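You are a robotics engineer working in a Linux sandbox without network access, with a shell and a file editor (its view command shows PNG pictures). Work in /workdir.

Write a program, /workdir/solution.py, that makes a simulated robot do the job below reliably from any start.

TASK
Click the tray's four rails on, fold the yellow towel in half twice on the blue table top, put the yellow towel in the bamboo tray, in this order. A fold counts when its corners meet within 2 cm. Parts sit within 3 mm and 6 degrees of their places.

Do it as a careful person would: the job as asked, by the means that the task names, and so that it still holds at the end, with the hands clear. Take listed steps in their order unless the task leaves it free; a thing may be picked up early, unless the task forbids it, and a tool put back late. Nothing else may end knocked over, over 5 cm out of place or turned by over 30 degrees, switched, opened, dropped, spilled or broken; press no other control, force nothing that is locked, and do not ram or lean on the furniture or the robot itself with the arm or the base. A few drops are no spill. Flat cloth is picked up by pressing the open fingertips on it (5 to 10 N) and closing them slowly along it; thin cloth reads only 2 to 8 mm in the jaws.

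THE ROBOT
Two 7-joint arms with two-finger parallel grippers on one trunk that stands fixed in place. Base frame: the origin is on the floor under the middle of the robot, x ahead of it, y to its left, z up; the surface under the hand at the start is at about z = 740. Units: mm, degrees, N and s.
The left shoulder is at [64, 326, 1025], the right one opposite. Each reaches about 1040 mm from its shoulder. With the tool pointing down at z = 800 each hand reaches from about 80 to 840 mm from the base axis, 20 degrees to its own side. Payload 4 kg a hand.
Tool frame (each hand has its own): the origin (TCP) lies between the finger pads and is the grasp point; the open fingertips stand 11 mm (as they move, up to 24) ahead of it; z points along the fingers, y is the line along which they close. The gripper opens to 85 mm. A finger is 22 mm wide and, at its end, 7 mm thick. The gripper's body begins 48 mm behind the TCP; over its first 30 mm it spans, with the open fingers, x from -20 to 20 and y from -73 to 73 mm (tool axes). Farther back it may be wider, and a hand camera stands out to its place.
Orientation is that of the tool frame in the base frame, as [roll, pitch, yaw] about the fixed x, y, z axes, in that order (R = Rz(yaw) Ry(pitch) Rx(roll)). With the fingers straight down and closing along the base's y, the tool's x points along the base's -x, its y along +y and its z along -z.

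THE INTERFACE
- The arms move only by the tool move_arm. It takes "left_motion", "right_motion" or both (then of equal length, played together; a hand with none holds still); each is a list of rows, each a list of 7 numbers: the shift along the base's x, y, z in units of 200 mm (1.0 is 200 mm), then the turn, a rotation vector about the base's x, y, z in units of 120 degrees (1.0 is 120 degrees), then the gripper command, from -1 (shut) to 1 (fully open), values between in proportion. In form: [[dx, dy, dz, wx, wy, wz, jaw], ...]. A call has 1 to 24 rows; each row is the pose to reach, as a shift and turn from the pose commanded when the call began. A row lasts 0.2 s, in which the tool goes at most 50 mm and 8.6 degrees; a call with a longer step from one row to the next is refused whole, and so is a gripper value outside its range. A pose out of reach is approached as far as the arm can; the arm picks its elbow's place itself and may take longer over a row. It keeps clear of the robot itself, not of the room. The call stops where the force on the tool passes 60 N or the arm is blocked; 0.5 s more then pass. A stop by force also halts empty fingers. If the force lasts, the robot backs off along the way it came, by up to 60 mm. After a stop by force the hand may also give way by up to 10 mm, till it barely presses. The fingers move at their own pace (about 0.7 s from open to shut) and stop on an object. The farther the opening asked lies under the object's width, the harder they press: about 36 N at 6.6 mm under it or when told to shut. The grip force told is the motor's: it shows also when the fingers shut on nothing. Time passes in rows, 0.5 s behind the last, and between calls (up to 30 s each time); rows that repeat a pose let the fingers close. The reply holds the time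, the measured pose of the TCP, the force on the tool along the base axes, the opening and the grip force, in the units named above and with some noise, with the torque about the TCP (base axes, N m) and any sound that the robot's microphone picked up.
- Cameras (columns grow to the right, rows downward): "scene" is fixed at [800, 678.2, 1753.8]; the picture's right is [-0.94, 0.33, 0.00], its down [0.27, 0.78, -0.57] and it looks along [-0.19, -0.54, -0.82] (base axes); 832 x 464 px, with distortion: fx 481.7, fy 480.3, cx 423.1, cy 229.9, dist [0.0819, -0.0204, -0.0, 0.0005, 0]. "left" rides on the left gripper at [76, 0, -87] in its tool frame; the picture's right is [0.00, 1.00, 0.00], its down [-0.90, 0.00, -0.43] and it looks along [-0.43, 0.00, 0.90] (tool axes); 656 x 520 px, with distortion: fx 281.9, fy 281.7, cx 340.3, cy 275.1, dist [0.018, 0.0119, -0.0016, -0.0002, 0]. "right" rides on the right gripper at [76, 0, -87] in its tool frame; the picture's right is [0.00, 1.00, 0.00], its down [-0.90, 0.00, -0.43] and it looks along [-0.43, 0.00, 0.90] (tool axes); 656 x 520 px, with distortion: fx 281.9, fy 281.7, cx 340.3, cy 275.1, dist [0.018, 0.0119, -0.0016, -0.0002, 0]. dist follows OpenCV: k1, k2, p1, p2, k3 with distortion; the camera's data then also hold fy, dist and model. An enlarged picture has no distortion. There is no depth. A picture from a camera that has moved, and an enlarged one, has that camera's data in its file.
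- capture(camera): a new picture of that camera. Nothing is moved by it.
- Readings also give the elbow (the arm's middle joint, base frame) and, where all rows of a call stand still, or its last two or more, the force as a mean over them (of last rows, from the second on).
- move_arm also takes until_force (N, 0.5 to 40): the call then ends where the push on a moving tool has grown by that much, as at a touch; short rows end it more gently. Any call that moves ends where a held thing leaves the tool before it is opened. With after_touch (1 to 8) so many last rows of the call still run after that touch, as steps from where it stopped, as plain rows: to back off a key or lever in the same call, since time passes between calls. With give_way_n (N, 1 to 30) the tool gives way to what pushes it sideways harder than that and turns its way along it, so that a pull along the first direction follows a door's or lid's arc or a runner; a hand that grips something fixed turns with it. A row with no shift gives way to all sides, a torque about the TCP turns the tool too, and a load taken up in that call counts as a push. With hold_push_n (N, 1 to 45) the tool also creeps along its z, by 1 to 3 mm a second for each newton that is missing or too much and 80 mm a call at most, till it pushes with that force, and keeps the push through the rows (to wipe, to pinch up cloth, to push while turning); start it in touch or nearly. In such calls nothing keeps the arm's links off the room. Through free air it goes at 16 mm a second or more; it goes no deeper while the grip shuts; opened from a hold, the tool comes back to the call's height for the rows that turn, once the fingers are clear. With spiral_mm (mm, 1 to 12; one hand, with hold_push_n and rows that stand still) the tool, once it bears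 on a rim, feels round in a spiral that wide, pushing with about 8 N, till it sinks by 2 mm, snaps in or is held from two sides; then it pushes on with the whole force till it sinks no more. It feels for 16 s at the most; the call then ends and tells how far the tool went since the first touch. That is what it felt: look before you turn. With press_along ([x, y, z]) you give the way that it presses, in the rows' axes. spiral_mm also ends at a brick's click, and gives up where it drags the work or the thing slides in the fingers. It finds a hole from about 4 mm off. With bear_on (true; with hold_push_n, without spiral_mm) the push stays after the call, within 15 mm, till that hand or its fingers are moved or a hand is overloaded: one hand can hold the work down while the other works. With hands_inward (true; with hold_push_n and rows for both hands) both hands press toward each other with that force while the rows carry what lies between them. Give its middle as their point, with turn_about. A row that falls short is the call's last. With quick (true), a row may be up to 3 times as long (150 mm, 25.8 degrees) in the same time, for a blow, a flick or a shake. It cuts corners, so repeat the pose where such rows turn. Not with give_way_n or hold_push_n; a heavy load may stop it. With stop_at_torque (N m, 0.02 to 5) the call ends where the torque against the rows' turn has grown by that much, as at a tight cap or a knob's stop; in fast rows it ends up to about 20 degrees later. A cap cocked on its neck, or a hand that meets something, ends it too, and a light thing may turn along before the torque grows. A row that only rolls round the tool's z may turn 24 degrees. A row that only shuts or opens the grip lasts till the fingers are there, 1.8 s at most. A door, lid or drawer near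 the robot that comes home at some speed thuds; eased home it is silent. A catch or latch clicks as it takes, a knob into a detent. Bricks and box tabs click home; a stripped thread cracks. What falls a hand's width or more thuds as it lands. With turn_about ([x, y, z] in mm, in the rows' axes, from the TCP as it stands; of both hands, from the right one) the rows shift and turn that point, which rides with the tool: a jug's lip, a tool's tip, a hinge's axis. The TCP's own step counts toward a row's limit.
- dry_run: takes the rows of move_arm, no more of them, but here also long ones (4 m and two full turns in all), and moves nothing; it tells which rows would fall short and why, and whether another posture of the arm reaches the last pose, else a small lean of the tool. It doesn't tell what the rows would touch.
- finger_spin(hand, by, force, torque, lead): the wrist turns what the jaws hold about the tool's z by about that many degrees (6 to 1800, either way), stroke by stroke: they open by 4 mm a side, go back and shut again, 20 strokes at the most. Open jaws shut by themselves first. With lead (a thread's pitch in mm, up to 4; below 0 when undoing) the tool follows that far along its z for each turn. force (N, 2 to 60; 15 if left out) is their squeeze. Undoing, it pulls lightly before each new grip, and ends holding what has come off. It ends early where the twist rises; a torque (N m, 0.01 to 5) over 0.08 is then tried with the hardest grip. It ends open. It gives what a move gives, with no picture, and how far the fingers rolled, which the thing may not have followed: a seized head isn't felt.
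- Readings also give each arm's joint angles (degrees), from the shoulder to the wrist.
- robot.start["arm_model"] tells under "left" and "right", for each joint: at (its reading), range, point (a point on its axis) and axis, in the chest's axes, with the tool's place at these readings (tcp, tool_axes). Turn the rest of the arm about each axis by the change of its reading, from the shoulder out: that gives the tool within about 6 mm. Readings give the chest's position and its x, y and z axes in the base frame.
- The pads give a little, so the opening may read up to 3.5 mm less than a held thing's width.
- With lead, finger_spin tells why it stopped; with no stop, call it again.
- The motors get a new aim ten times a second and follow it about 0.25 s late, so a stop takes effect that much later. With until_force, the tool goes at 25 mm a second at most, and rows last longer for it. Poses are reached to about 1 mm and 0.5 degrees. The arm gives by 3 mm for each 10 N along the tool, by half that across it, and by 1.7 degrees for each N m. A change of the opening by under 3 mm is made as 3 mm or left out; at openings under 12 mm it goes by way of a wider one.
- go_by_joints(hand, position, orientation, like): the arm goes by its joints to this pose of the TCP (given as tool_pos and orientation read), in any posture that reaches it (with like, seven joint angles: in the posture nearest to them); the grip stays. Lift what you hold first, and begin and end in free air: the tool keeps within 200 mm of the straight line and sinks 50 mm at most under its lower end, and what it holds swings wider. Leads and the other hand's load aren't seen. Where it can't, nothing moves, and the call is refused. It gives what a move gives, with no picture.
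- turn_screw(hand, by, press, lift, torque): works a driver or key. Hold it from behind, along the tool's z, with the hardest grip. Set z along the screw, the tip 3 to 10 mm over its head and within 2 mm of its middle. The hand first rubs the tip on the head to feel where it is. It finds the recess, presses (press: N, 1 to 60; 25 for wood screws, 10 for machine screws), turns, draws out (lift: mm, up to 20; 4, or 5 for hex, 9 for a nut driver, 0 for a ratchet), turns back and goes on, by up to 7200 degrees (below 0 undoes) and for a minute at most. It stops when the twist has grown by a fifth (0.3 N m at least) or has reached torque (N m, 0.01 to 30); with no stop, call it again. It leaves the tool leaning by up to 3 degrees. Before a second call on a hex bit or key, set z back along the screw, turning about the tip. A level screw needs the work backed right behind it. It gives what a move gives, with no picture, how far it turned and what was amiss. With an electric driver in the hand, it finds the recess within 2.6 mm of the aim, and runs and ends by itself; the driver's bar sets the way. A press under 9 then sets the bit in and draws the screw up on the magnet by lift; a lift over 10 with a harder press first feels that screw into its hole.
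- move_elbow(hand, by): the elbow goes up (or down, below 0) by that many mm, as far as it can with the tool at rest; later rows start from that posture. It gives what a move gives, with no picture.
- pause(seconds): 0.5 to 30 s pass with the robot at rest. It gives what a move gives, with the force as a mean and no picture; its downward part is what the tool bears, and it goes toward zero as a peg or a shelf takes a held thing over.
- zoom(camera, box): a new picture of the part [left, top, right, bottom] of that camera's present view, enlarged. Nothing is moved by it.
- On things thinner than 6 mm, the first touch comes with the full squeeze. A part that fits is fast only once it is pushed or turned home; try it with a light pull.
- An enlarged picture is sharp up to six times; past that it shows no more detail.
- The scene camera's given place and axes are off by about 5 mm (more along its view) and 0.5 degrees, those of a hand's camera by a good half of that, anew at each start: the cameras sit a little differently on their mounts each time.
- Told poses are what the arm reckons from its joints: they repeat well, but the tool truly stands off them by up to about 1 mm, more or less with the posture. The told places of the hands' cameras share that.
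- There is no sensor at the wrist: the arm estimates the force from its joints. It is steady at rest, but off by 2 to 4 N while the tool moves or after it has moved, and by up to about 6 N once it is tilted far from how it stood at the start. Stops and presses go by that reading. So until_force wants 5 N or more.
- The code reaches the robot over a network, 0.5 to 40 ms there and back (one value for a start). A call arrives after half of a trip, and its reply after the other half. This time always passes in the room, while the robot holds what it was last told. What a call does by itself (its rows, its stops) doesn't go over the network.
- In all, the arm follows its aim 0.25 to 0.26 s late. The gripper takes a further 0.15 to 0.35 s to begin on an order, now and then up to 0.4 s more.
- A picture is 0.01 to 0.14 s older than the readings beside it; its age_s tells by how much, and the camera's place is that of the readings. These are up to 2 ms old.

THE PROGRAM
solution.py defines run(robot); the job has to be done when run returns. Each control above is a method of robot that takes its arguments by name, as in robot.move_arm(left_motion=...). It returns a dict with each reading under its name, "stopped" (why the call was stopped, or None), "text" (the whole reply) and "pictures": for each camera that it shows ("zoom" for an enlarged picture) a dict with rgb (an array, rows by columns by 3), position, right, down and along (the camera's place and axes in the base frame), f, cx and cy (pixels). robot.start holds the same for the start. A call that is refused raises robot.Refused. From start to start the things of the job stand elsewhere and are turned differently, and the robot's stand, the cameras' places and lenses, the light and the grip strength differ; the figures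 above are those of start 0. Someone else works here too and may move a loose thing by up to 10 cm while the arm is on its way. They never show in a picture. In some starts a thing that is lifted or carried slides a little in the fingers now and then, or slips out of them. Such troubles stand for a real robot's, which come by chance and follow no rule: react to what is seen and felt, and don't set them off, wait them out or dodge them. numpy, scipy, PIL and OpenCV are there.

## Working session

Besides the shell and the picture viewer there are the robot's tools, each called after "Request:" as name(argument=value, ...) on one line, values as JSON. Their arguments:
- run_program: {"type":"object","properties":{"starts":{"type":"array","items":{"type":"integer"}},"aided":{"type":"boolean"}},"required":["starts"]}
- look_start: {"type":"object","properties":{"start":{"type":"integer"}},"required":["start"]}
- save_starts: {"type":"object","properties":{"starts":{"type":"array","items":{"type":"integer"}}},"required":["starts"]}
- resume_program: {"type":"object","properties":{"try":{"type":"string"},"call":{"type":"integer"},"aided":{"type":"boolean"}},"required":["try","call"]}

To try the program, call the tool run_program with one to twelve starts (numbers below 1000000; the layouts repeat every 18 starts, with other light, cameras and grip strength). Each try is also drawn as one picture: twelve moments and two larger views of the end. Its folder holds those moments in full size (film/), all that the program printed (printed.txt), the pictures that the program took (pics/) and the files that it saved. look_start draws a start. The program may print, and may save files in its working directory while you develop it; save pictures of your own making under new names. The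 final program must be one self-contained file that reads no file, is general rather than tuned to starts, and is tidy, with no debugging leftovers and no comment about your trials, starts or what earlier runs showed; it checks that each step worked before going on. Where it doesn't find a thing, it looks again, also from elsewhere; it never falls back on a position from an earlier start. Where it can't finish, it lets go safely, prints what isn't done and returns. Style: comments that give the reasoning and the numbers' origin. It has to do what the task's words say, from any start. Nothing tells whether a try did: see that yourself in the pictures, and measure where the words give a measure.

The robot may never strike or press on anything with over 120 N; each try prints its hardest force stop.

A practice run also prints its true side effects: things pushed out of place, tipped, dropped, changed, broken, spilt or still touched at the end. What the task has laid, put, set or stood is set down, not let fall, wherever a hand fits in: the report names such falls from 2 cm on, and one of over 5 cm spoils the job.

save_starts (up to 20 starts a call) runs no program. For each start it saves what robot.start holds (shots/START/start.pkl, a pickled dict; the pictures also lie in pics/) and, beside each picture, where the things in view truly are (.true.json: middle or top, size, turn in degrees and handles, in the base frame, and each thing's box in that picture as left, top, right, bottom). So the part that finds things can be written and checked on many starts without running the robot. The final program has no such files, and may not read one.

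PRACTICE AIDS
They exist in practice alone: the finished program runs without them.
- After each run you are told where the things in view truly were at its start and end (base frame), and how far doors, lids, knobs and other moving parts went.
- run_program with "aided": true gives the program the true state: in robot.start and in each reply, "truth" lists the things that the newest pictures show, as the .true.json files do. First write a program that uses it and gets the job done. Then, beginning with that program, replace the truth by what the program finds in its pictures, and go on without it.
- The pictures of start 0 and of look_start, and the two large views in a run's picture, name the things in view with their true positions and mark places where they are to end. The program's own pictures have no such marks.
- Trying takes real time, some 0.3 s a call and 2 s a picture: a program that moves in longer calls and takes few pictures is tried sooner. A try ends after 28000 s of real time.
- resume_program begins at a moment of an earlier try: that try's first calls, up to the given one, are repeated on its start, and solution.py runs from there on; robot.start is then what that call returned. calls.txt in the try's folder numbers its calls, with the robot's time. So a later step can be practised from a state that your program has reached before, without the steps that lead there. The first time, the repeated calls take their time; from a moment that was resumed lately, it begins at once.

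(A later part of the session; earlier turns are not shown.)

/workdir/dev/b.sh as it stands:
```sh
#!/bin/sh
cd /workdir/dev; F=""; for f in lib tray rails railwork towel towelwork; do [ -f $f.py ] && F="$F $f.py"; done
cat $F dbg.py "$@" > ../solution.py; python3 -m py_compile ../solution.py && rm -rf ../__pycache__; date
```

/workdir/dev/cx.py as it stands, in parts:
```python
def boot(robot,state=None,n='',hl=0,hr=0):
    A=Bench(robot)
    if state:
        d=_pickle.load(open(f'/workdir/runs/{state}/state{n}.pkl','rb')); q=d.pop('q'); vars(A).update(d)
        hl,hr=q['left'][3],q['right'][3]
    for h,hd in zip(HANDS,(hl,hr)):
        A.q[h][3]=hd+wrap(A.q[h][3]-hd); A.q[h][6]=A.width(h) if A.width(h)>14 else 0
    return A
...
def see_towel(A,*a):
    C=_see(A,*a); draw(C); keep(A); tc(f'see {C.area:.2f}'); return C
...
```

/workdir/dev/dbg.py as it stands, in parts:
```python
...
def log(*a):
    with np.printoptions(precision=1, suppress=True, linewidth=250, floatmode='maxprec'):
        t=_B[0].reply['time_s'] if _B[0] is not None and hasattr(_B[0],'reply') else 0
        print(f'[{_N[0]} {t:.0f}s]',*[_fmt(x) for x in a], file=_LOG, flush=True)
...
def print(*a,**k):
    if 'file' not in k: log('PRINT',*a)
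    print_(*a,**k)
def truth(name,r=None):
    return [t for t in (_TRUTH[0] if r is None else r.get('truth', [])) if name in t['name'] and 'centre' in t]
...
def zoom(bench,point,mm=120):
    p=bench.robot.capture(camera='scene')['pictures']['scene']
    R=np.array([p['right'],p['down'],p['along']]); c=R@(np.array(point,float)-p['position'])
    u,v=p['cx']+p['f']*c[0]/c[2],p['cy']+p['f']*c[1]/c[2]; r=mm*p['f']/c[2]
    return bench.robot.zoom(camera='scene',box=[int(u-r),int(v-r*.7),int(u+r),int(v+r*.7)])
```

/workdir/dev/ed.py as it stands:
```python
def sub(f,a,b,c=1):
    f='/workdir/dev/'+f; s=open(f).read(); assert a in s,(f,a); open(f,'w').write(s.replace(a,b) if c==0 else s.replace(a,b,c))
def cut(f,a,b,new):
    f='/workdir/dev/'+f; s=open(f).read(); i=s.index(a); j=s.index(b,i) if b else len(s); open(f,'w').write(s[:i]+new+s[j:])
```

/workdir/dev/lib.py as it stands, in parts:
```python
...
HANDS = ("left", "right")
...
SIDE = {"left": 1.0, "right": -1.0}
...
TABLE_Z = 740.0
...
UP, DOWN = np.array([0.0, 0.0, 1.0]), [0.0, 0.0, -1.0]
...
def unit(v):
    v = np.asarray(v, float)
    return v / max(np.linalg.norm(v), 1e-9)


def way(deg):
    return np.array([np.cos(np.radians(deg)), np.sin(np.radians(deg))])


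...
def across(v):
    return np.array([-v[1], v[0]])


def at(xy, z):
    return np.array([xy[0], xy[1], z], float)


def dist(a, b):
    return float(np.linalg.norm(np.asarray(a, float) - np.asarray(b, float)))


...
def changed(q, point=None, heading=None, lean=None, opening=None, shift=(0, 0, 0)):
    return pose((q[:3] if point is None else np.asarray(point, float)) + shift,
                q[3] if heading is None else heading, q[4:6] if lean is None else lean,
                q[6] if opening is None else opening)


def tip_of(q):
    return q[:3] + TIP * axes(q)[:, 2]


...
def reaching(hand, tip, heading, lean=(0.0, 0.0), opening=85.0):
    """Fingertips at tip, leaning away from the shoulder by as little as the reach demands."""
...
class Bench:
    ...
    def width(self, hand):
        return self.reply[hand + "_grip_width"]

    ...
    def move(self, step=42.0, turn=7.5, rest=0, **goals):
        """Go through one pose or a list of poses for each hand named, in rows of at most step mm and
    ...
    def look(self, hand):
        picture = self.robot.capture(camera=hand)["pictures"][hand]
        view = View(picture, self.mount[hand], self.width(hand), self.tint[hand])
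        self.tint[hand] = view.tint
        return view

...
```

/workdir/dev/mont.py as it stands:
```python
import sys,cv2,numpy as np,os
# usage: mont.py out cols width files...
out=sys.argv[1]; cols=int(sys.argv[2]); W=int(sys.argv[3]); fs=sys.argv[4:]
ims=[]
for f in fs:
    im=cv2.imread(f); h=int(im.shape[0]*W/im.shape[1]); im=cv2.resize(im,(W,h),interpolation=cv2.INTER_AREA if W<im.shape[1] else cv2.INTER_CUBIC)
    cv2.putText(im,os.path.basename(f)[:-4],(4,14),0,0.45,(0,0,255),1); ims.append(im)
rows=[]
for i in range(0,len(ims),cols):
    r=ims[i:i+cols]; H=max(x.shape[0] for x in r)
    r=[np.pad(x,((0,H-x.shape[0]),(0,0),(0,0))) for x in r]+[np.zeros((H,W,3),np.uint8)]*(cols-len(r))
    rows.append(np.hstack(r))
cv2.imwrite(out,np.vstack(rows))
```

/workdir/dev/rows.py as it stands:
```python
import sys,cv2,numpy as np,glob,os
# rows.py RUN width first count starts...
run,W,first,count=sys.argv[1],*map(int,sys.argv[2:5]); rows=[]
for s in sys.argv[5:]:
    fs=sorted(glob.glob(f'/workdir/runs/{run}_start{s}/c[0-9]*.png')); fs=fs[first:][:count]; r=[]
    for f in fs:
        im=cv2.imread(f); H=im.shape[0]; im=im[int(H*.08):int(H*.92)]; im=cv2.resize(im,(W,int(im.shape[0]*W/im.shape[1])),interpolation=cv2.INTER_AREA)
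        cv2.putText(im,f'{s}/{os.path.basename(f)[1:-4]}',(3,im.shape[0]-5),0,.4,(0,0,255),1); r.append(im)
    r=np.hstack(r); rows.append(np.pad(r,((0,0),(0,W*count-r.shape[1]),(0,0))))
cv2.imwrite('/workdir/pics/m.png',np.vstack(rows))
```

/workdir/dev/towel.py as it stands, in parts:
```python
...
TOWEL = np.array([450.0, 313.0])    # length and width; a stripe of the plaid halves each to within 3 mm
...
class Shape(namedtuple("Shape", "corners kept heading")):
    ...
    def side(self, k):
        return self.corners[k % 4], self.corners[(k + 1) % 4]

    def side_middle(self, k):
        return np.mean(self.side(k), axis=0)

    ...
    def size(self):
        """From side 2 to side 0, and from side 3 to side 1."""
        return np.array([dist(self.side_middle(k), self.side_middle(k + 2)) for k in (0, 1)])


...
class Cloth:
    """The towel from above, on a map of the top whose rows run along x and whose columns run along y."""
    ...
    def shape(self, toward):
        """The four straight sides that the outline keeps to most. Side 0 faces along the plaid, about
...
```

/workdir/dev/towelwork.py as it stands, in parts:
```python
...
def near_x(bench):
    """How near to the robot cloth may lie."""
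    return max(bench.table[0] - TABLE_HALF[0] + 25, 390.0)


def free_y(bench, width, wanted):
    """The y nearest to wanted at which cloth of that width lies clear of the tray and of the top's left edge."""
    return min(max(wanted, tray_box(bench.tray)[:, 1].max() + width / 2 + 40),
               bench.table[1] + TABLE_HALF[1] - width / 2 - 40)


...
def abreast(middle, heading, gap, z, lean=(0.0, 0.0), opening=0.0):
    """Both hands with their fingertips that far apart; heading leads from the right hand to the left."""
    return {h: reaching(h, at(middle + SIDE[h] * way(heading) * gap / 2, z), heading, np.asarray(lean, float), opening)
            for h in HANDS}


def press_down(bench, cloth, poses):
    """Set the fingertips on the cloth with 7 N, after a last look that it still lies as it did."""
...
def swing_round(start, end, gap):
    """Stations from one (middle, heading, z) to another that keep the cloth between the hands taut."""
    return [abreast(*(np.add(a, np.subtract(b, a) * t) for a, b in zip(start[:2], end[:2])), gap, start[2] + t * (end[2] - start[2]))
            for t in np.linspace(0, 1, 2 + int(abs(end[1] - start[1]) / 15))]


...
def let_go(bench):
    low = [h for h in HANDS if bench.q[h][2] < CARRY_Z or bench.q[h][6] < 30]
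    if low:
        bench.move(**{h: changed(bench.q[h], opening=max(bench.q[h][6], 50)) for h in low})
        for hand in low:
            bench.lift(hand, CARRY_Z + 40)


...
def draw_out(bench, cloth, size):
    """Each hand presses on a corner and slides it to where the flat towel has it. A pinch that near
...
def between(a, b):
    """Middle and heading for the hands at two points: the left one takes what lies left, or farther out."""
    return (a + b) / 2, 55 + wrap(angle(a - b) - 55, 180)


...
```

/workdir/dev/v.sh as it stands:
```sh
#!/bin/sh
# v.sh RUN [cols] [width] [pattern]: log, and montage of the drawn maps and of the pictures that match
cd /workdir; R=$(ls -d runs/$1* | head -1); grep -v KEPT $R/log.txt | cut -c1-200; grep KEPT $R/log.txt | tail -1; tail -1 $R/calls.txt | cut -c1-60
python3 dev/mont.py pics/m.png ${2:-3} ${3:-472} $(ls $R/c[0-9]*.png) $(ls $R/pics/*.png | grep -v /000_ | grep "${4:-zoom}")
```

```bash
cd /workdir/dev; cat > xq.py <<'E'
def popq():
    L=open('/workdir/dev/queue').read().split('\n'); open('/workdir/dev/queue','w').write('\n'.join(L[1:])); log('VARIANT',L[0]); return eval('dict('+L[0]+')')
def rel(A,tag,pic=0,frame=None):
    mid=(tip_of(A.q['left'])+tip_of(A.q['right']))/2; e=unit((A.q['left']-A.q['right'])[:2])
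    if frame: mid,e=frame
    if pic: zoom(A,(mid+at(mid,740))/2,pic)
    else: A.robot.capture(camera='scene')
    t=truth('towel')[0]; c=np.array(t['own_corners']); D=np.linalg.norm(c[:,None]-c,axis=2).round().astype(int)
    r=np.column_stack([(c[:,:2]-mid[:2])@e,(c[:,:2]-mid[:2])@-across(e),c[:,2]-740]).round().astype(int)
    log(tag,str(r.tolist()).replace(', ',','),[D[0,1],D[1,2],D[2,3],D[3,0],D[0,2],D[1,3]],'w',A.width('left'),A.width('right'),'z',round(mid[2]-740),int(t['top_z']-740))
    return mid,e
E
cat > x7.py <<'E'
def xfold(A,C,crease,extent,span=85,place=(610,150),direction=-20,clear=25,inset=25,push=7,up=20,sw=20,lay=15,pics=130,lean=32,n=5,**k):
    middle, heading = between(*crease)
    gap, hang = dist(*crease) - 2*inset, (extent - span) / 2
    if direction is None: direction=heading-90
    ahead=way(direction)
    press_down(A, C, abreast(middle, heading, gap, TABLE_Z + 12, opening=span)); rel(A,'down')
    A.move(**{h: [changed(A.q[h], opening=w) for w in np.linspace(span - 4, 0, int(span / n))] for h in HANDS}, rest=2, hold_push_n=push); rel(A,'pinched',pics)
    room = np.abs(ahead) * extent / 4 + np.abs(across(ahead)) * dist(*crease) / 2
    A.towel = np.array([max(place[0], near_x(A) + room[0] - 10), free_y(A, 2 * room[1], place[1])])
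    end = A.towel + ahead * (extent / 4 - hang + 10)
    top = TABLE_Z + hang + clear
    mv=lambda st,step: A.move(**{h: [s[h] for s in st] for h in HANDS}, step=step)
    mv([abreast(middle,heading,gap,TABLE_Z+hang*.6)],up); rel(A,'half',pics)
    mv([abreast(middle,heading,gap,top)],up); rel(A,'up',pics)
    mv(swing_round((middle, heading, top), (end + ahead * (hang + 35), direction + 90, top), gap), sw); rel(A,'swung',pics)
    mv([abreast(end + ahead * s, direction + 90, gap, TABLE_Z + z, ahead * l) for s, z, l in ((0.4 * hang + 20, 0.4 * hang + 5, 18), (0, 12, lean))], lay); F=rel(A,'laid',pics)
    A.move(**{h: changed(A.q[h], opening=22) for h in HANDS})
    A.move(**{h: [changed(A.q[h], shift=at(-50 * ahead, z), lean=ahead * l) for z, l in ((28, 25), (130, 0))] for h in HANDS}, step=18)
    let_go(A); rel(A,'free',pics,F)
def run(robot):
  try:
    P=popq(); A=boot(robot,P['s'],P['c'])
    C=Cloth(A,A.look('right')); S=C.shape(-40)
    xfold(A,C,(S.side_middle(0),S.side_middle(2)),S.size[1],**P)
  except Exception: log('FAILED',_tb.format_exc())
E
cat > queue <<'E'
s='044_start38',c=200,clear=65
E
./b.sh cx.py xq.py x7.py
```

```text
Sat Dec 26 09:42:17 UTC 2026
```

Request:
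resume_program(try="044_start38", call=200, aided=true)

```text
start 38: the program ran to its end; ended at 371 s after 29 calls; force stops 0; side effects: none; picture: runs/045_start38/film.png
truly, at the start (base frame, mm): bamboo tray middle [658.0, -403.0, 758.0], turned -31.0 degrees; long tray rail middle [519.0, 318.0, 747.0], turned 91.0 degrees; long tray rail middle [629.0, 225.0, 753.0], turned -116.0 degrees; short tray rail middle [720.0, 97.0, 747.0], turned -152.0 degrees; short tray rail middle [451.0, -65.0, 747.0], turned -96.0 degrees; yellow towel middle [657.0, -98.0, 760.0], its own corners [[625.0, 14.0, 741.0], [577.0, -127.0, 749.0], [754.0, -172.0, 742.0], [769.0, -8.0, 751.0]], 21% lying open; blue table top top [671.0, -115.0, 740.0], turned 90.0 degrees; bamboo tray top [658.0, -403.0, 748.0], turned 149.0 degrees; cutlery divider middle [511.0, 460.0, 795.0], turned -90.0 degrees; cutlery divider middle [475.0, 460.0, 795.0], turned -90.0 degrees; cutlery holder middle [608.0, 460.0, 784.0], turned -90.0 degrees; divider packing middle [493.0, 460.0, 752.0], turned -90.0 degrees; drain bung middle [413.0, 460.0, 751.0], turned -90.0 degrees; glass prong middle [497.0, 545.0, 801.0], turned -90.0 degrees; glass prong middle [541.0, 545.0, 801.0], turned -90.0 degrees; glass prong middle [585.0, 545.0, 801.0], turned -90.0 degrees
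truly, at the end (base frame, mm): bamboo tray middle [626.0, -398.0, 758.0], turned -30.0 degrees; long tray rail middle [718.0, -451.0, 779.0], turned 150.0 degrees; long tray rail middle [534.0, -345.0, 779.0], turned -30.0 degrees; short tray rail middle [554.0, -522.0, 779.0], turned -30.0 degrees; short tray rail middle [698.0, -275.0, 779.0], turned -30.0 degrees; yellow towel middle [629.0, 147.0, 746.0], its own corners [[661.0, 61.0, 741.0], [651.0, 37.0, 742.0], [667.0, 13.0, 741.0], [670.0, 20.0, 741.0]], 26% lying open; blue table top top [671.0, -115.0, 740.0], turned 90.0 degrees; bamboo tray top [626.0, -398.0, 748.0], turned 150.0 degrees; cutlery divider middle [511.0, 460.0, 795.0], turned -90.0 degrees; cutlery divider middle [475.0, 460.0, 795.0], turned -90.0 degrees; cutlery holder middle [608.0, 460.0, 784.0], turned -90.0 degrees; divider packing middle [493.0, 460.0, 752.0], turned -90.0 degrees; drain bung middle [413.0, 460.0, 751.0], turned -90.0 degrees; glass prong middle [541.0, 545.0, 801.0], turned -90.0 degrees; glass prong middle [585.0, 545.0, 801.0], turned -90.0 degrees; glass prong middle [497.0, 545.0, 801.0], turned -90.0 degrees
```

```bash
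cd /workdir; dev/v.sh 045 3 600
```

```text
[0 0s] VARIANT s='044_start38',c=200,clear=65
[6 337s] < press_down None [537.4 124.4] [674.2   8.2]
[7 337s] down [[-106,-158,1],[-114,-151,6],[-111,162,4],[-106,159,1]] (12 313 6 318 320 311) w 85.1 85.1 z 0 16
[10 352s] pinched [[-103,-127,1],[-110,-120,5],[-113,127,2],[-109,125,1]] (10 248 5 252 254 245) w 3.90 4.40 z 2 33
[13 354s] half [[-84,-112,1],[-96,-100,3],[-112,94,5],[-109,92,1]] (17 194 6 205 208 192) w 3.90 4.40 z 65 96
[16 356s] up [[-66,-8,26],[-90,-11,59],[-112,14,55],[-107,9,53]] (41 34 7 52 58 27) w 3.90 4.40 z 181 212
[19 359s] swung [[-69,-16,23],[-91,-19,56],[-111,16,54],[-106,4,53]] (40 41 13 52 62 28) w 3.70 4.40 z 181 211
[22 364s] laid [[-67,106,1],[-93,104,2],[-111,128,1],[-102,128,1]] (26 30 9 42 49 26) w 3.70 4.40 z 12 38
[29 371s] free [[-67,106,1],[-93,104,2],[-110,128,1],[-102,128,1]] (26 29 8 42 48 26) w 49.7 50.4 z 12 21
229 370.7 s zoomls: cannot access 'runs/045_start38/c[0-9]*.png': No such file or directory
```

View /workdir/pics/m.png

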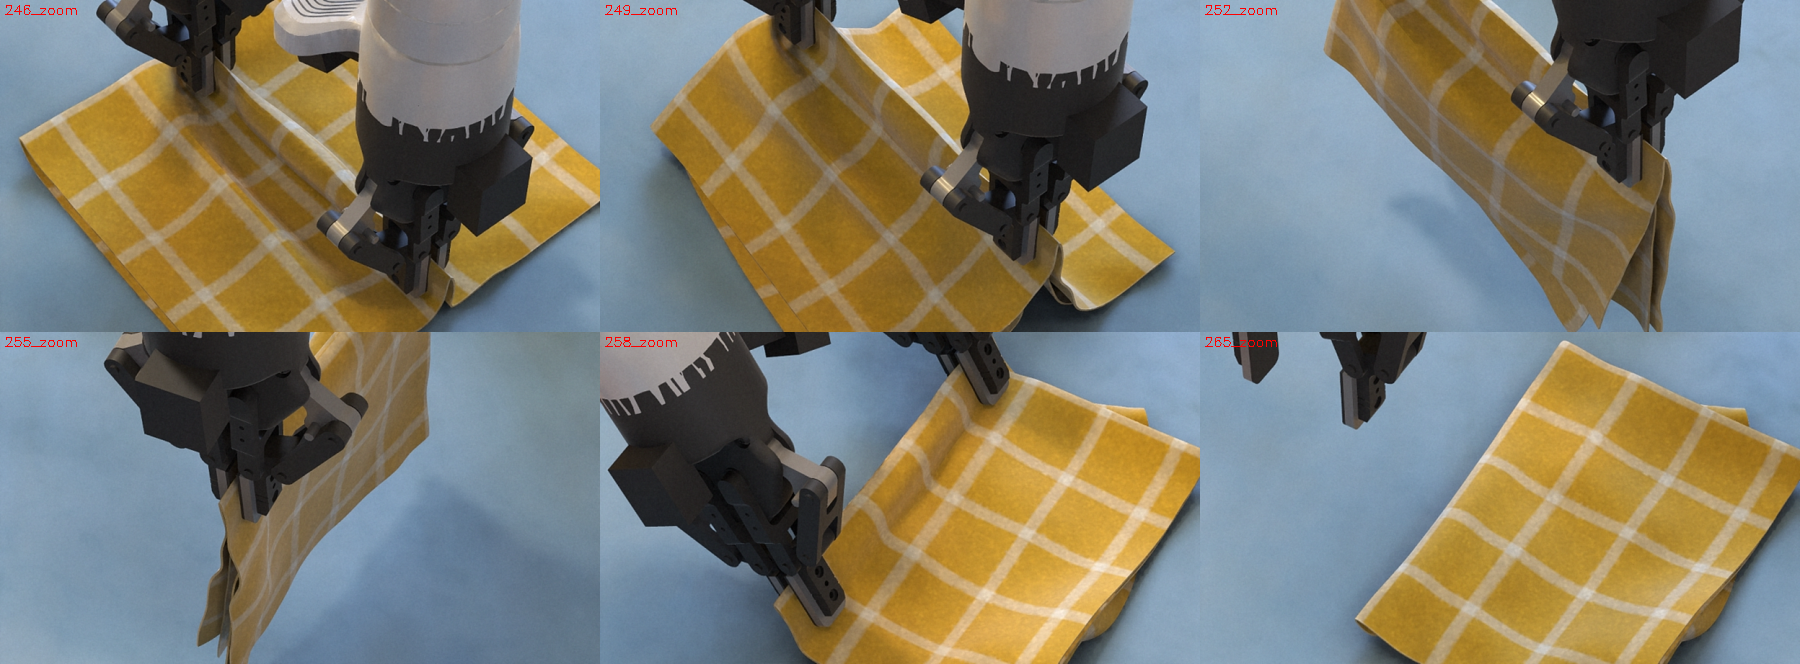

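```bash
cd /workdir/dev; python3 - <<'E'
exec(open('ed.py').read())
sub('x7.py',"rel(A,'up',pics)\n","rel(A,'up',pics)\n    if k.get('stop'): return\n")
sub('x7.py',"pics=130","pics=0")
sub('x7.py',"opening=span)); rel(A,'down')","opening=span))")
E
cat > queue <<'E'
s='044_start38',c=200,clear=50,stop=1,span=50
s='044_start38',c=200,clear=50,stop=1,span=85,push=11
s='044_start38',c=200,clear=50,stop=1,span=65,inset=40
s='044_start38',c=200,clear=50,stop=1,span=34
E
./b.sh cx.py xq.py x7.py
cat > q.sh <<'E'
#!/bin/sh
# q.sh FROM [grep]: logs of all runs from that number on
cd /workdir; for d in runs/*; do n=$(basename $d | cut -c1-3); [ $n -ge $1 ] && { echo "== $d"; grep -v "reset\|press_down\|^$" $d/log.txt | grep "${2:-.}" | sed 's/^\[[0-9]* [0-9]*s\] //' | cut -c1-200; }; done; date
E
chmod +x q.sh
```

```text
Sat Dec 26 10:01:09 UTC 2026
```

Request:
resume_program(try="044_start38", call=200, aided=true)

```text
start 38: the program ran to its end; ended at 352 s after 12 calls; force stops 0; side effects: glass towel is still touched; picture: runs/046_start38/film.png
truly, at the start (base frame, mm): bamboo tray middle [658.0, -403.0, 758.0], turned -31.0 degrees; long tray rail middle [519.0, 318.0, 747.0], turned 91.0 degrees; long tray rail middle [629.0, 225.0, 753.0], turned -116.0 degrees; short tray rail middle [720.0, 97.0, 747.0], turned -152.0 degrees; short tray rail middle [451.0, -65.0, 747.0], turned -96.0 degrees; yellow towel middle [657.0, -98.0, 760.0], its own corners [[625.0, 14.0, 741.0], [577.0, -127.0, 749.0], [754.0, -172.0, 742.0], [769.0, -8.0, 751.0]], 21% lying open; blue table top top [671.0, -115.0, 740.0], turned 90.0 degrees; bamboo tray top [658.0, -403.0, 748.0], turned 149.0 degrees; cutlery divider middle [511.0, 460.0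, 795.0], turned -90.0 degrees; cutlery divider middle [475.0, 460.0, 795.0], turned -90.0 degrees; cutlery holder middle [608.0, 460.0, 784.0], turned -90.0 degrees; divider packing middle [493.0, 460.0, 752.0], turned -90.0 degrees; drain bung middle [413.0, 460.0, 751.0], turned -90.0 degrees; glass prong middle [497.0, 545.0, 801.0], turned -90.0 degrees; glass prong middle [541.0, 545.0, 801.0], turned -90.0 degrees; glass prong middle [585.0, 545.0, 801.0], turned -90.0 degrees
truly, at the end (base frame, mm): bamboo tray middle [626.0, -398.0, 758.0], turned -30.0 degrees; long tray rail middle [718.0, -451.0, 779.0], turned 150.0 degrees; long tray rail middle [534.0, -345.0, 779.0], turned -30.0 degrees; short tray rail middle [554.0, -522.0, 779.0], turned -30.0 degrees; short tray rail middle [698.0, -275.0, 779.0], turned -30.0 degrees; yellow towel middle [591.0, 83.0, 851.0], its own corners [[602.0, 21.0, 741.0], [672.0, 6.0, 785.0], [705.0, -17.0, 826.0], [608.0, 81.0, 741.0]], 11% lying open; blue table top top [671.0, -115.0, 740.0], turned 90.0 degrees; bamboo tray top [626.0, -398.0, 748.0], turned 150.0 degrees; cutlery divider middle [511.0, 460.0, 795.0], turned -90.0 degrees; cutlery divider middle [475.0, 460.0, 795.0], turned -90.0 degrees; cutlery holder middle [608.0, 460.0, 784.0], turned -90.0 degrees; divider packing middle [493.0, 460.0, 752.0], turned -90.0 degrees; drain bung middle [413.0, 460.0, 751.0], turned -90.0 degrees; glass prong middle [541.0, 545.0, 801.0], turned -90.0 degrees; glass prong middle [497.0, 545.0, 801.0], turned -90.0 degrees; glass prong middle [585.0, 545.0, 801.0], turned -90.0 degrees
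```

Request:
resume_program(try="044_start38", call=200, aided=true)

```text
start 38: the program ran to its end; ended at 354 s after 12 calls; force stops 0; side effects: glass towel is still touched; picture: runs/047_start38/film.png
truly, at the start (base frame, mm): bamboo tray middle [658.0, -403.0, 758.0], turned -31.0 degrees; long tray rail middle [519.0, 318.0, 747.0], turned 91.0 degrees; long tray rail middle [629.0, 225.0, 753.0], turned -116.0 degrees; short tray rail middle [720.0, 97.0, 747.0], turned -152.0 degrees; short tray rail middle [451.0, -65.0, 747.0], turned -96.0 degrees; yellow towel middle [657.0, -98.0, 760.0], its own corners [[625.0, 14.0, 741.0], [577.0, -127.0, 749.0], [754.0, -172.0, 742.0], [769.0, -8.0, 751.0]], 21% lying open; blue table top top [671.0, -115.0, 740.0], turned 90.0 degrees; bamboo tray top [658.0, -403.0, 748.0], turned 149.0 degrees; cutlery divider middle [511.0, 460.0, 795.0], turned -90.0 degrees; cutlery divider middle [475.0, 460.0, 795.0], turned -90.0 degrees; cutlery holder middle [608.0, 460.0, 784.0], turned -90.0 degrees; divider packing middle [493.0, 460.0, 752.0], turned -90.0 degrees; drain bung middle [413.0, 460.0, 751.0], turned -90.0 degrees; glass prong middle [497.0, 545.0, 801.0], turned -90.0 degrees; glass prong middle [541.0, 545.0, 801.0], turned -90.0 degrees; glass prong middle [585.0, 545.0, 801.0], turned -90.0 degrees
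truly, at the end (base frame, mm): bamboo tray middle [626.0, -398.0, 758.0], turned -30.0 degrees; long tray rail middle [718.0, -451.0, 779.0], turned 150.0 degrees; long tray rail middle [534.0, -345.0, 779.0], turned -30.0 degrees; short tray rail middle [554.0, -522.0, 779.0], turned -30.0 degrees; short tray rail middle [698.0, -275.0, 779.0], turned -30.0 degrees; yellow towel middle [599.0, 65.0, 857.0], its own corners [[645.0, -5.0, 767.0], [653.0, -14.0, 786.0], [690.0, -6.0, 779.0], [680.0, -6.0, 780.0]], 9% lying open; blue table top top [671.0, -115.0, 740.0], turned 90.0 degrees; bamboo tray top [626.0, -398.0, 748.0], turned 150.0 degrees; cutlery divider middle [511.0, 460.0, 795.0], turned -90.0 degrees; cutlery divider middle [475.0, 460.0, 795.0], turned -90.0 degrees; cutlery holder middle [608.0, 460.0, 784.0], turned -90.0 degrees; divider packing middle [493.0, 460.0, 752.0], turned -90.0 degrees; drain bung middle [413.0, 460.0, 751.0], turned -90.0 degrees; glass prong middle [541.0, 545.0, 801.0], turned -90.0 degrees; glass prong middle [497.0, 545.0, 801.0], turned -90.0 degrees; glass prong middle [585.0, 545.0, 801.0], turned -90.0 degrees
```

Request:
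resume_program(try="044_start38", call=200, aided=true)

```text
start 38: the program ran to its end; ended at 352 s after 12 calls; force stops 0; side effects: glass towel is still touched; picture: runs/048_start38/film.png
truly, at the start (base frame, mm): bamboo tray middle [658.0, -403.0, 758.0], turned -31.0 degrees; long tray rail middle [519.0, 318.0, 747.0], turned 91.0 degrees; long tray rail middle [629.0, 225.0, 753.0], turned -116.0 degrees; short tray rail middle [720.0, 97.0, 747.0], turned -152.0 degrees; short tray rail middle [451.0, -65.0, 747.0], turned -96.0 degrees; yellow towel middle [657.0, -98.0, 760.0], its own corners [[625.0, 14.0, 741.0], [577.0, -127.0, 749.0], [754.0, -172.0, 742.0], [769.0, -8.0, 751.0]], 21% lying open; blue table top top [671.0, -115.0, 740.0], turned 90.0 degrees; bamboo tray top [658.0, -403.0, 748.0], turned 149.0 degrees; cutlery divider middle [511.0, 460.0, 795.0], turned -90.0 degrees; cutlery divider middle [475.0, 460.0, 795.0], turned -90.0 degrees; cutlery holder middle [608.0, 460.0, 784.0], turned -90.0 degrees; divider packing middle [493.0, 460.0, 752.0], turned -90.0 degrees; drain bung middle [413.0, 460.0, 751.0], turned -90.0 degrees; glass prong middle [497.0, 545.0, 801.0], turned -90.0 degrees; glass prong middle [541.0, 545.0, 801.0], turned -90.0 degrees; glass prong middle [585.0, 545.0, 801.0], turned -90.0 degrees
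truly, at the end (base frame, mm): bamboo tray middle [626.0, -398.0, 758.0], turned -30.0 degrees; long tray rail middle [718.0, -451.0, 779.0], turned 150.0 degrees; long tray rail middle [534.0, -345.0, 779.0], turned -30.0 degrees; short tray rail middle [554.0, -522.0, 779.0], turned -30.0 degrees; short tray rail middle [698.0, -275.0, 779.0], turned -30.0 degrees; yellow towel middle [608.0, 66.0, 865.0], its own corners [[688.0, -11.0, 793.0], [685.0, -19.0, 798.0], [698.0, 6.0, 794.0], [680.0, -5.0, 790.0]], 8% lying open; blue table top top [671.0, -115.0, 740.0], turned 90.0 degrees; bamboo tray top [626.0, -398.0, 748.0], turned 150.0 degrees; cutlery divider middle [511.0, 460.0, 795.0], turned -90.0 degrees; cutlery divider middle [475.0, 460.0, 795.0], turned -90.0 degrees; cutlery holder middle [608.0, 460.0, 784.0], turned -90.0 degrees; divider packing middle [493.0, 460.0, 752.0], turned -90.0 degrees; drain bung middle [413.0, 460.0, 751.0], turned -90.0 degrees
```

Request:
resume_program(try="044_start38", call=200, aided=true)

```text
start 38: the program ran to its end; ended at 353 s after 12 calls; force stops 0; side effects: glass towel is still touched; picture: runs/049_start38/film.png
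truly, at the start (base frame, mm): bamboo tray middle [658.0, -403.0, 758.0], turned -31.0 degrees; long tray rail middle [519.0, 318.0, 747.0], turned 91.0 degrees; long tray rail middle [629.0, 225.0, 753.0], turned -116.0 degrees; short tray rail middle [720.0, 97.0, 747.0], turned -152.0 degrees; short tray rail middle [451.0, -65.0, 747.0], turned -96.0 degrees; yellow towel middle [657.0, -98.0, 760.0], its own corners [[625.0, 14.0, 741.0], [577.0, -127.0, 749.0], [754.0, -172.0, 742.0], [769.0, -8.0, 751.0]], 21% lying open; blue table top top [671.0, -115.0, 740.0], turned 90.0 degrees; bamboo tray top [658.0, -403.0, 748.0], turned 149.0 degrees; cutlery divider middle [511.0, 460.0, 795.0], turned -90.0 degrees; cutlery divider middle [475.0, 460.0, 795.0], turned -90.0 degrees; cutlery holder middle [608.0, 460.0, 784.0], turned -90.0 degrees; divider packing middle [493.0, 460.0, 752.0], turned -90.0 degrees; drain bung middle [413.0, 460.0, 751.0], turned -90.0 degrees; glass prong middle [497.0, 545.0, 801.0], turned -90.0 degrees; glass prong middle [541.0, 545.0, 801.0], turned -90.0 degrees; glass prong middle [585.0, 545.0, 801.0], turned -90.0 degrees
truly, at the end (base frame, mm): bamboo tray middle [626.0, -398.0, 758.0], turned -30.0 degrees; long tray rail middle [718.0, -451.0, 779.0], turned 150.0 degrees; long tray rail middle [534.0, -345.0, 779.0], turned -30.0 degrees; short tray rail middle [554.0, -522.0, 779.0], turned -30.0 degrees; short tray rail middle [698.0, -275.0, 779.0], turned -30.0 degrees; yellow towel middle [609.0, 64.0, 863.0], its own corners [[682.0, -11.0, 788.0], [684.0, -23.0, 801.0], [696.0, -4.0, 791.0], [684.0, -11.0, 788.0]], 7% lying open; blue table top top [671.0, -115.0, 740.0], turned 90.0 degrees; bamboo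 tray top [626.0, -398.0, 748.0], turned 150.0 degrees; cutlery divider middle [511.0, 460.0, 795.0], turned -90.0 degrees; cutlery divider middle [475.0, 460.0, 795.0], turned -90.0 degrees; cutlery holder middle [608.0, 460.0, 784.0], turned -90.0 degrees; divider packing middle [493.0, 460.0, 752.0], turned -90.0 degrees; drain bung middle [413.0, 460.0, 751.0], turned -90.0 degrees; glass prong middle [541.0, 545.0, 801.0], turned -90.0 degrees
```

```bash
/workdir/dev/q.sh 46
```

```text
== runs/046_start38
VARIANT s='044_start38',c=200,clear=50,stop=1,span=50
pinched [[-100,-142,1],[-104,-136,6],[-122,127,3],[-112,138,1]] (9 264 14 280 270 274) w 3.20 4.80 z 2 24
half [[-79,-112,1],[-91,-103,4],[-131,77,1],[-109,95,1]] (15 184 28 208 195 199) w 3.20 2.30 z 75 94
up [[-27,-37,1],[-89,-3,45],[-129,2,86],[8,13,1]] (83 58 162 60 139 108) w 3.20 2.30 z 184 203
== runs/047_start38
VARIANT s='044_start38',c=200,clear=50,stop=1,span=85,push=11
pinched [[-107,-124,1],[-114,-116,6],[-115,124,2],[-110,123,1]] (11 241 5 246 248 239) w 6.00 5.30 z 2 34
half [[-86,-109,1],[-93,-101,4],[-111,97,5],[-107,95,1]] (11 199 6 205 208 197) w 3.90 4.80 z 62 92
up [[-76,-29,27],[-87,-31,46],[-111,-3,40],[-103,-9,40]] (22 37 10 37 46 27) w 3.90 4.80 z 166 195
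== runs/048_start38
VARIANT s='044_start38',c=200,clear=50,stop=1,span=65,inset=40
pinched [[-111,-121,1],[-117,-115,5],[-110,130,3],[-106,126,1]] (9 245 5 247 250 242) w 4.80 4.80 z 2 34
half [[-109,-92,1],[-116,-87,2],[-109,99,3],[-106,95,1]] (8 186 5 187 191 182) w 3.20 4.80 z 71 101
up [[-113,-4,53],[-116,-12,58],[-108,15,54],[-103,-5,51]] (10 28 20 10 19 16) w 3.20 4.80 z 176 205
== runs/049_start38
VARIANT s='044_start38',c=200,clear=50,stop=1,span=34
pinched [[-109,-142,1],[-117,-136,6],[-114,145,2],[-111,142,1]] (11 281 4 285 287 278) w 5.50 4.40 z 2 19
half [[-111,-94,1],[-118,-88,3],[-115,96,5],[-112,94,1]] (10 183 5 189 190 182) w 5.50 3.20 z 81 96
up [[-108,-10,48],[-116,-18,61],[-114,5,51],[-109,-8,48]] (17 25 14 2 16 18) w 5.50 3.20 z 192 208
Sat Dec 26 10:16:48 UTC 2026
```

```bash
cd /workdir; python3 - <<'E'
import cv2,numpy as np
ims=[cv2.imread(f'runs/045_start38/pics/{n}_zoom.png') for n in (249,252)]
print(ims[0].shape)
a=ims[0][200:,450:]; b=ims[1][140:,400:760]
a=cv2.resize(a,None,fx=2.2,fy=2.2,interpolation=cv2.INTER_CUBIC); b=cv2.resize(b,None,fx=2.2,fy=2.2,interpolation=cv2.INTER_CUBIC)
H=max(a.shape[0],b.shape[0]); cv2.imwrite('pics/m.png',np.hstack([np.pad(x,((0,H-x.shape[0]),(0,0),(0,0))) for x in (a,b)]))
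E
```

```text
(461, 832, 3)
```

View /workdir/pics/m.png

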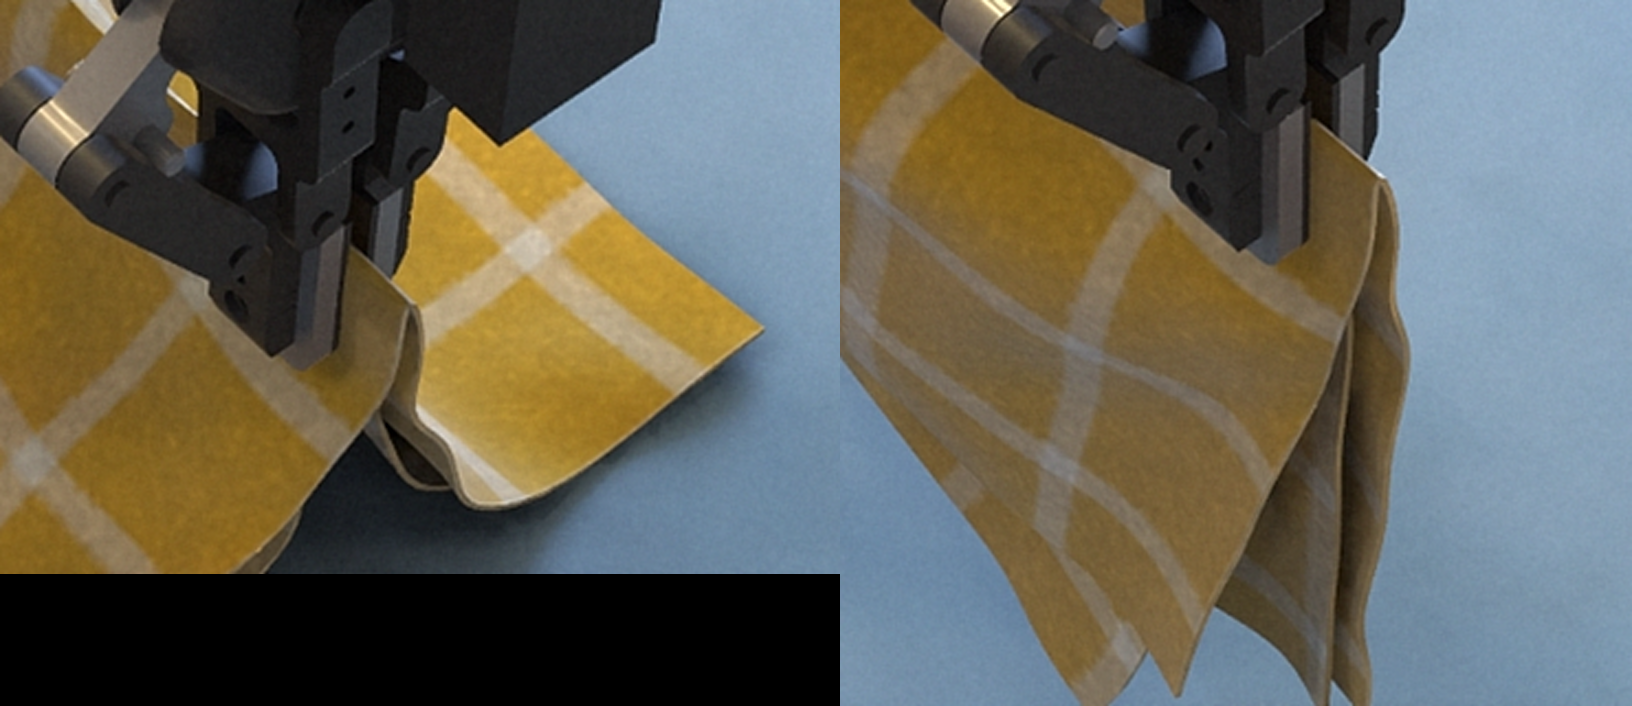

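```bash
cd /workdir; python3 dev/rows.py 044 400 0 5 42 46 51 36 40
```

```text
(no output)
```

View /workdir/pics/m.png

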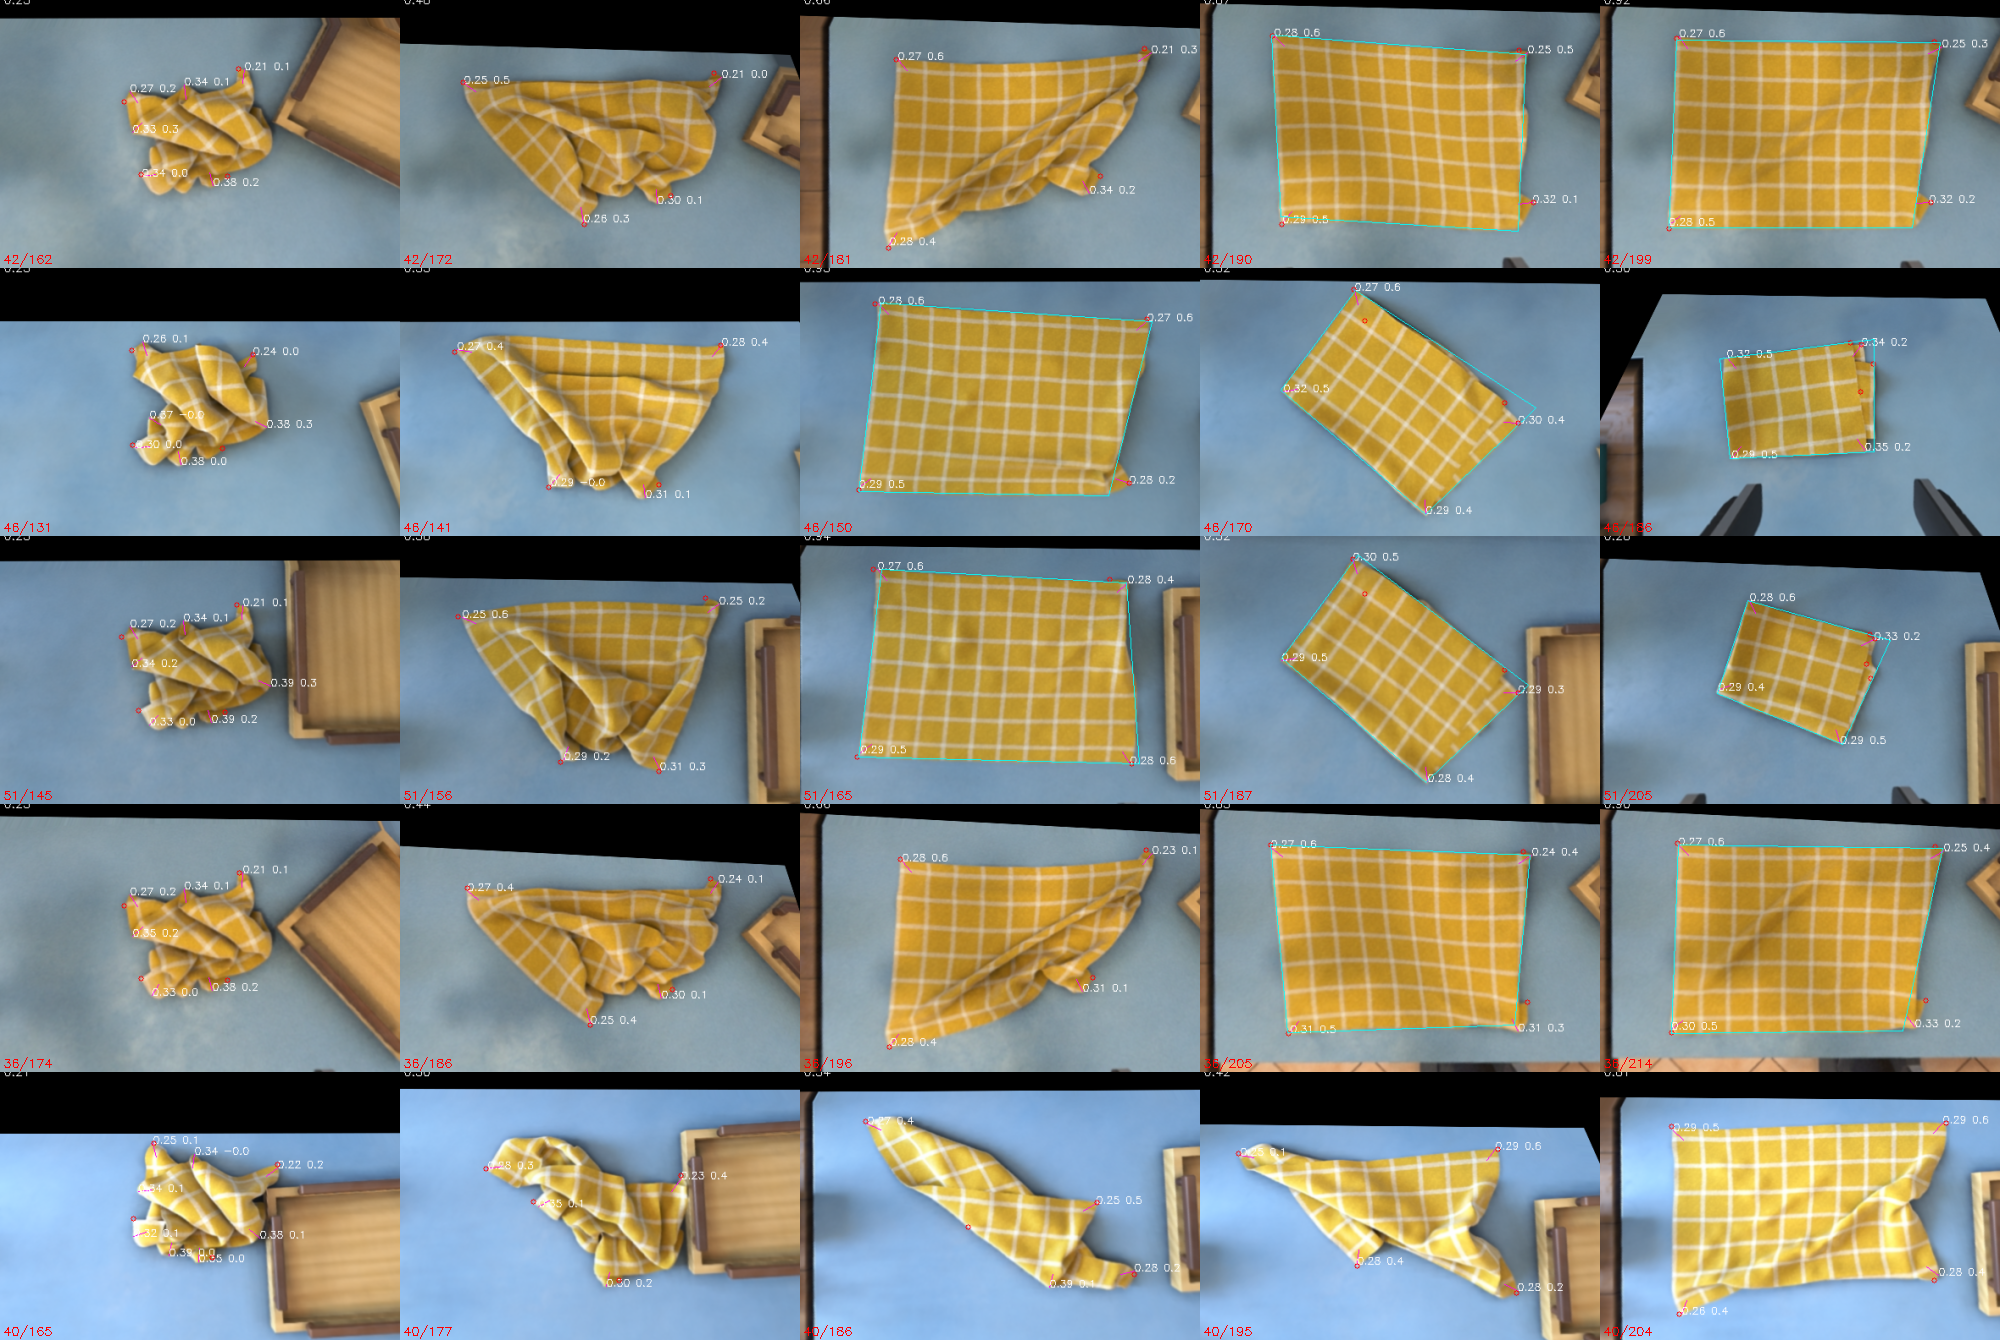

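```bash
cd /workdir; for s in 42 46 51 36 39; do echo == $s; sed -n '/RAILS DONE/,/FOLD1/p' runs/044_start$s/log.txt | grep "see\|hang\|press_down\|pinch" | sed 's/^\[[0-9]* [0-9]*s\] //; s/< press_down None/  P/' | cut -c1-120; done
```

```text
== 42
see 0.23 [[508,109,741],[505,-34,741],[683,-53,741],[629,137,741]] (143 179 198 124 238 211) 0.22 809
  P [633.8 118.1] [667.  -59.2]
see 0.48 [[456,152,741],[504,9,742],[707,-63,741],[691,352,741]] (151 215 415 309 330 391) 0.48 791
  P [476. 155.] [691.2 -63.7]
see 0.66 [[377,374,741],[495,24,741],[707,-49,741],[688,362,741]] (369 224 411 311 536 389) 0.65 778
  P [676.6 349.3] [482.9  51.3]
see 0.87 [[391,359,741],[428,-57,741],[680,-33,741],[704,374,741]] (418 253 408 313 487 512) 0.85 768
  P [406.4 347.2] [666.9 -33.9]
see 0.92 [[393,379,741],[436,-53,741],[702,-59,741],[708,367,742]] (434 266 426 315 536 500) 0.91 767
  P [676.6 139.9] [419.  151.5]
< pinch None w 4.40 6.00
  hang [[607,-103,755],[643,-78,757],[833,164,807],[806,141,753]] (44 312 65 315 354 273) 0.12 981
see 0.53 [[582,-85,741],[604,-67,745],[775,196,743],[790,155,742]] (29 314 44 318 341 290) 0.52 763
== 46
see 0.23 [[454,113,741],[449,-36,741],[605,-86,741],[612,114,741]] (149 164 200 158 250 222) 0.23 803
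  P [610.6  90.4] [592.1 -77.3]
see 0.55 [[465,143,741],[469,-40,741],[701,-142,743],[689,298,741]] (183 253 440 272 370 403) 0.53 792
  P [480.5 127.8] [464.2 -14.6]
see 0.93 [[397,304,741],[409,-143,741],[680,-172,741],[705,277,741]] (447 273 450 309 554 514) 0.92 759
  P [667.   45.6] [416.1  76.3]
< pinch None w 3.20 2.40
  hang [[604,-160,759],[638,-135,753],[824,111,777],[768,100,741]] (43 309 67 308 350 269) 0.10 980
see 0.52 [[567,-133,741],[600,-110,741],[787,139,741],[736,121,741]] (40 311 54 305 350 268) 0.52 761
== 51
see 0.23 [[408,109,741],[405,-34,741],[583,-53,741],[529,137,741]] (143 179 198 124 238 211) 0.22 809
  P [533.5 113.6] [566.  -62.1]
see 0.58 [[438,170,741],[423,8,741],[710,-69,741],[679,340,741]] (163 297 410 295 362 419) 0.57 789
  P [458.3 158.7] [440.4  13.2]
see 0.94 [[395,372,741],[384,-81,741],[689,-45,741],[706,346,741]] (453 307 391 312 510 535) 0.93 770
  P [670.8 115.3] [414.1 140.3]
< pinch None w 2.30 2.00
  hang [[584,-131,757],[632,-120,753],[817,129,781],[759,121,741]] (49 311 71 307 350 273) 0.10 980
see 0.52 [[564,-119,741],[602,-97,741],[786,154,741],[728,134,741]] (44 311 61 302 352 263) 0.52 759
== 36
see 0.23 [[558,159,741],[555,16,741],[733,-3,741],[678,187,741]] (143 179 198 123 238 211) 0.22 809
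  P [682.7 167.4] [716.6  -8.9]
see 0.44 [[493,186,741],[552,50,741],[735,-13,741],[720,390,741]] (148 194 403 305 313 379) 0.44 794
  P [512.2 190.3] [717.2 -15.5]
see 0.66 [[406,412,741],[520,77,742],[732,-12,741],[716,394,741]] (354 230 406 311 535 373) 0.65 773
  P [702.9 379.6] [513.3 100.5]
see 0.85 [[402,400,741],[454,6,741],[704,12,741],[715,429,741]] (397 250 417 314 492 497) 0.83 759
  P [416.3 387.2] [689.7  12.4]
see 0.90 [[396,424,741],[450,5,741],[704,-11,741],[710,414,742]] (422 255 425 314 533 485) 0.88 757
  P [679.3 185.5] [422.3 198.8]
< pinch None w 2.30 2.30
  hang [[615,-58,753],[623,-52,753],[813,195,762],[804,193,754]] (10 312 12 314 321 305) 0.09 983
see 0.51 [[589,-35,741],[595,-34,741],[789,212,741],[753,229,741]] (6 313 40 311 318 307) 0.50 760
== 39
see 0.23 [[508,9,741],[505,-134,741],[683,-153,741],[629,37,741]] (143 179 198 124 238 211) 0.22 809
  P [633.8  16. ] [ 666.8 -160. ]
see 0.50 [[447,82,741],[506,-72,742],[705,-140,741],[691,276,741]] (165 210 416 312 340 394) 0.49 793
  P [465.9  84.6] [508.1 -51.4]
see 0.92 [[381,298,741],[404,-147,741],[655,-145,741],[696,272,742]] (446 251 419 316 521 511) 0.90 769
  P [685. 260.] [ 642.2 -144.8]
see 0.98 [[388,287,742],[413,-156,741],[708,-130,741],[704,296,741]] (444 296 426 316 526 538) 0.95 756
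  P [683.6  66.6] [424.5  66.1]
< pinch None w 2.30 4.30
  hang [[603,-143,759],[642,-116,755],[820,129,812],[803,102,754]] (48 308 66 316 352 271) 0.11 983
see 0.53 [[577,-124,741],[610,-106,743],[772,158,741],[788,114,741]] (38 310 47 318 343 283) 0.52 763
```

```bash
cd /workdir/dev; cat > x8.py <<'E'
def comb(A,C,S,k,depth=70,far=120):
    a,b=S.side(k); inward=unit(S.side_middle(k+2)-S.side_middle(k))
    mid,hd=between(a+depth*inward,b+depth*inward); gap=dist(a,b)-90
    P=lambda s,z:{h:reaching(h,at(mid+s*inward+SIDE[h]*way(hd)*gap/2,z),hd-90,opening=0) for h in HANDS}
    press_down(A,C,P(0,748))
    A.move(**P(far,tip_of(A.q['left'])[2]),step=12,hold_push_n=7,press_along=DOWN)
    A.move(**{h:changed(A.q[h],shift=(0,0,100)) for h in HANDS})
    A.move(**{h:changed(A.q[h],opening=85) for h in HANDS})
def run(robot):
  try:
    A=boot(robot,'044_start42',199)
    C=Cloth(A,A.look('right')); S=C.shape(0); log(S.corners,S.kept,S.size)
    zoom(A,(570,-40,745),190)
    comb(A,C,S,3)
    C=see_towel(A); zoom(A,(570,40,745),190)
    for i in range(2):
        draw_out(A,C,TOWEL[::-1]); C=see_towel(A)
    zoom(A,(570,-40,745),190)
  except Exception: log('FAILED',_tb.format_exc())
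E
./b.sh cx.py xq.py x8.py
```

```text
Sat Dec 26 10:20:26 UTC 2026
```

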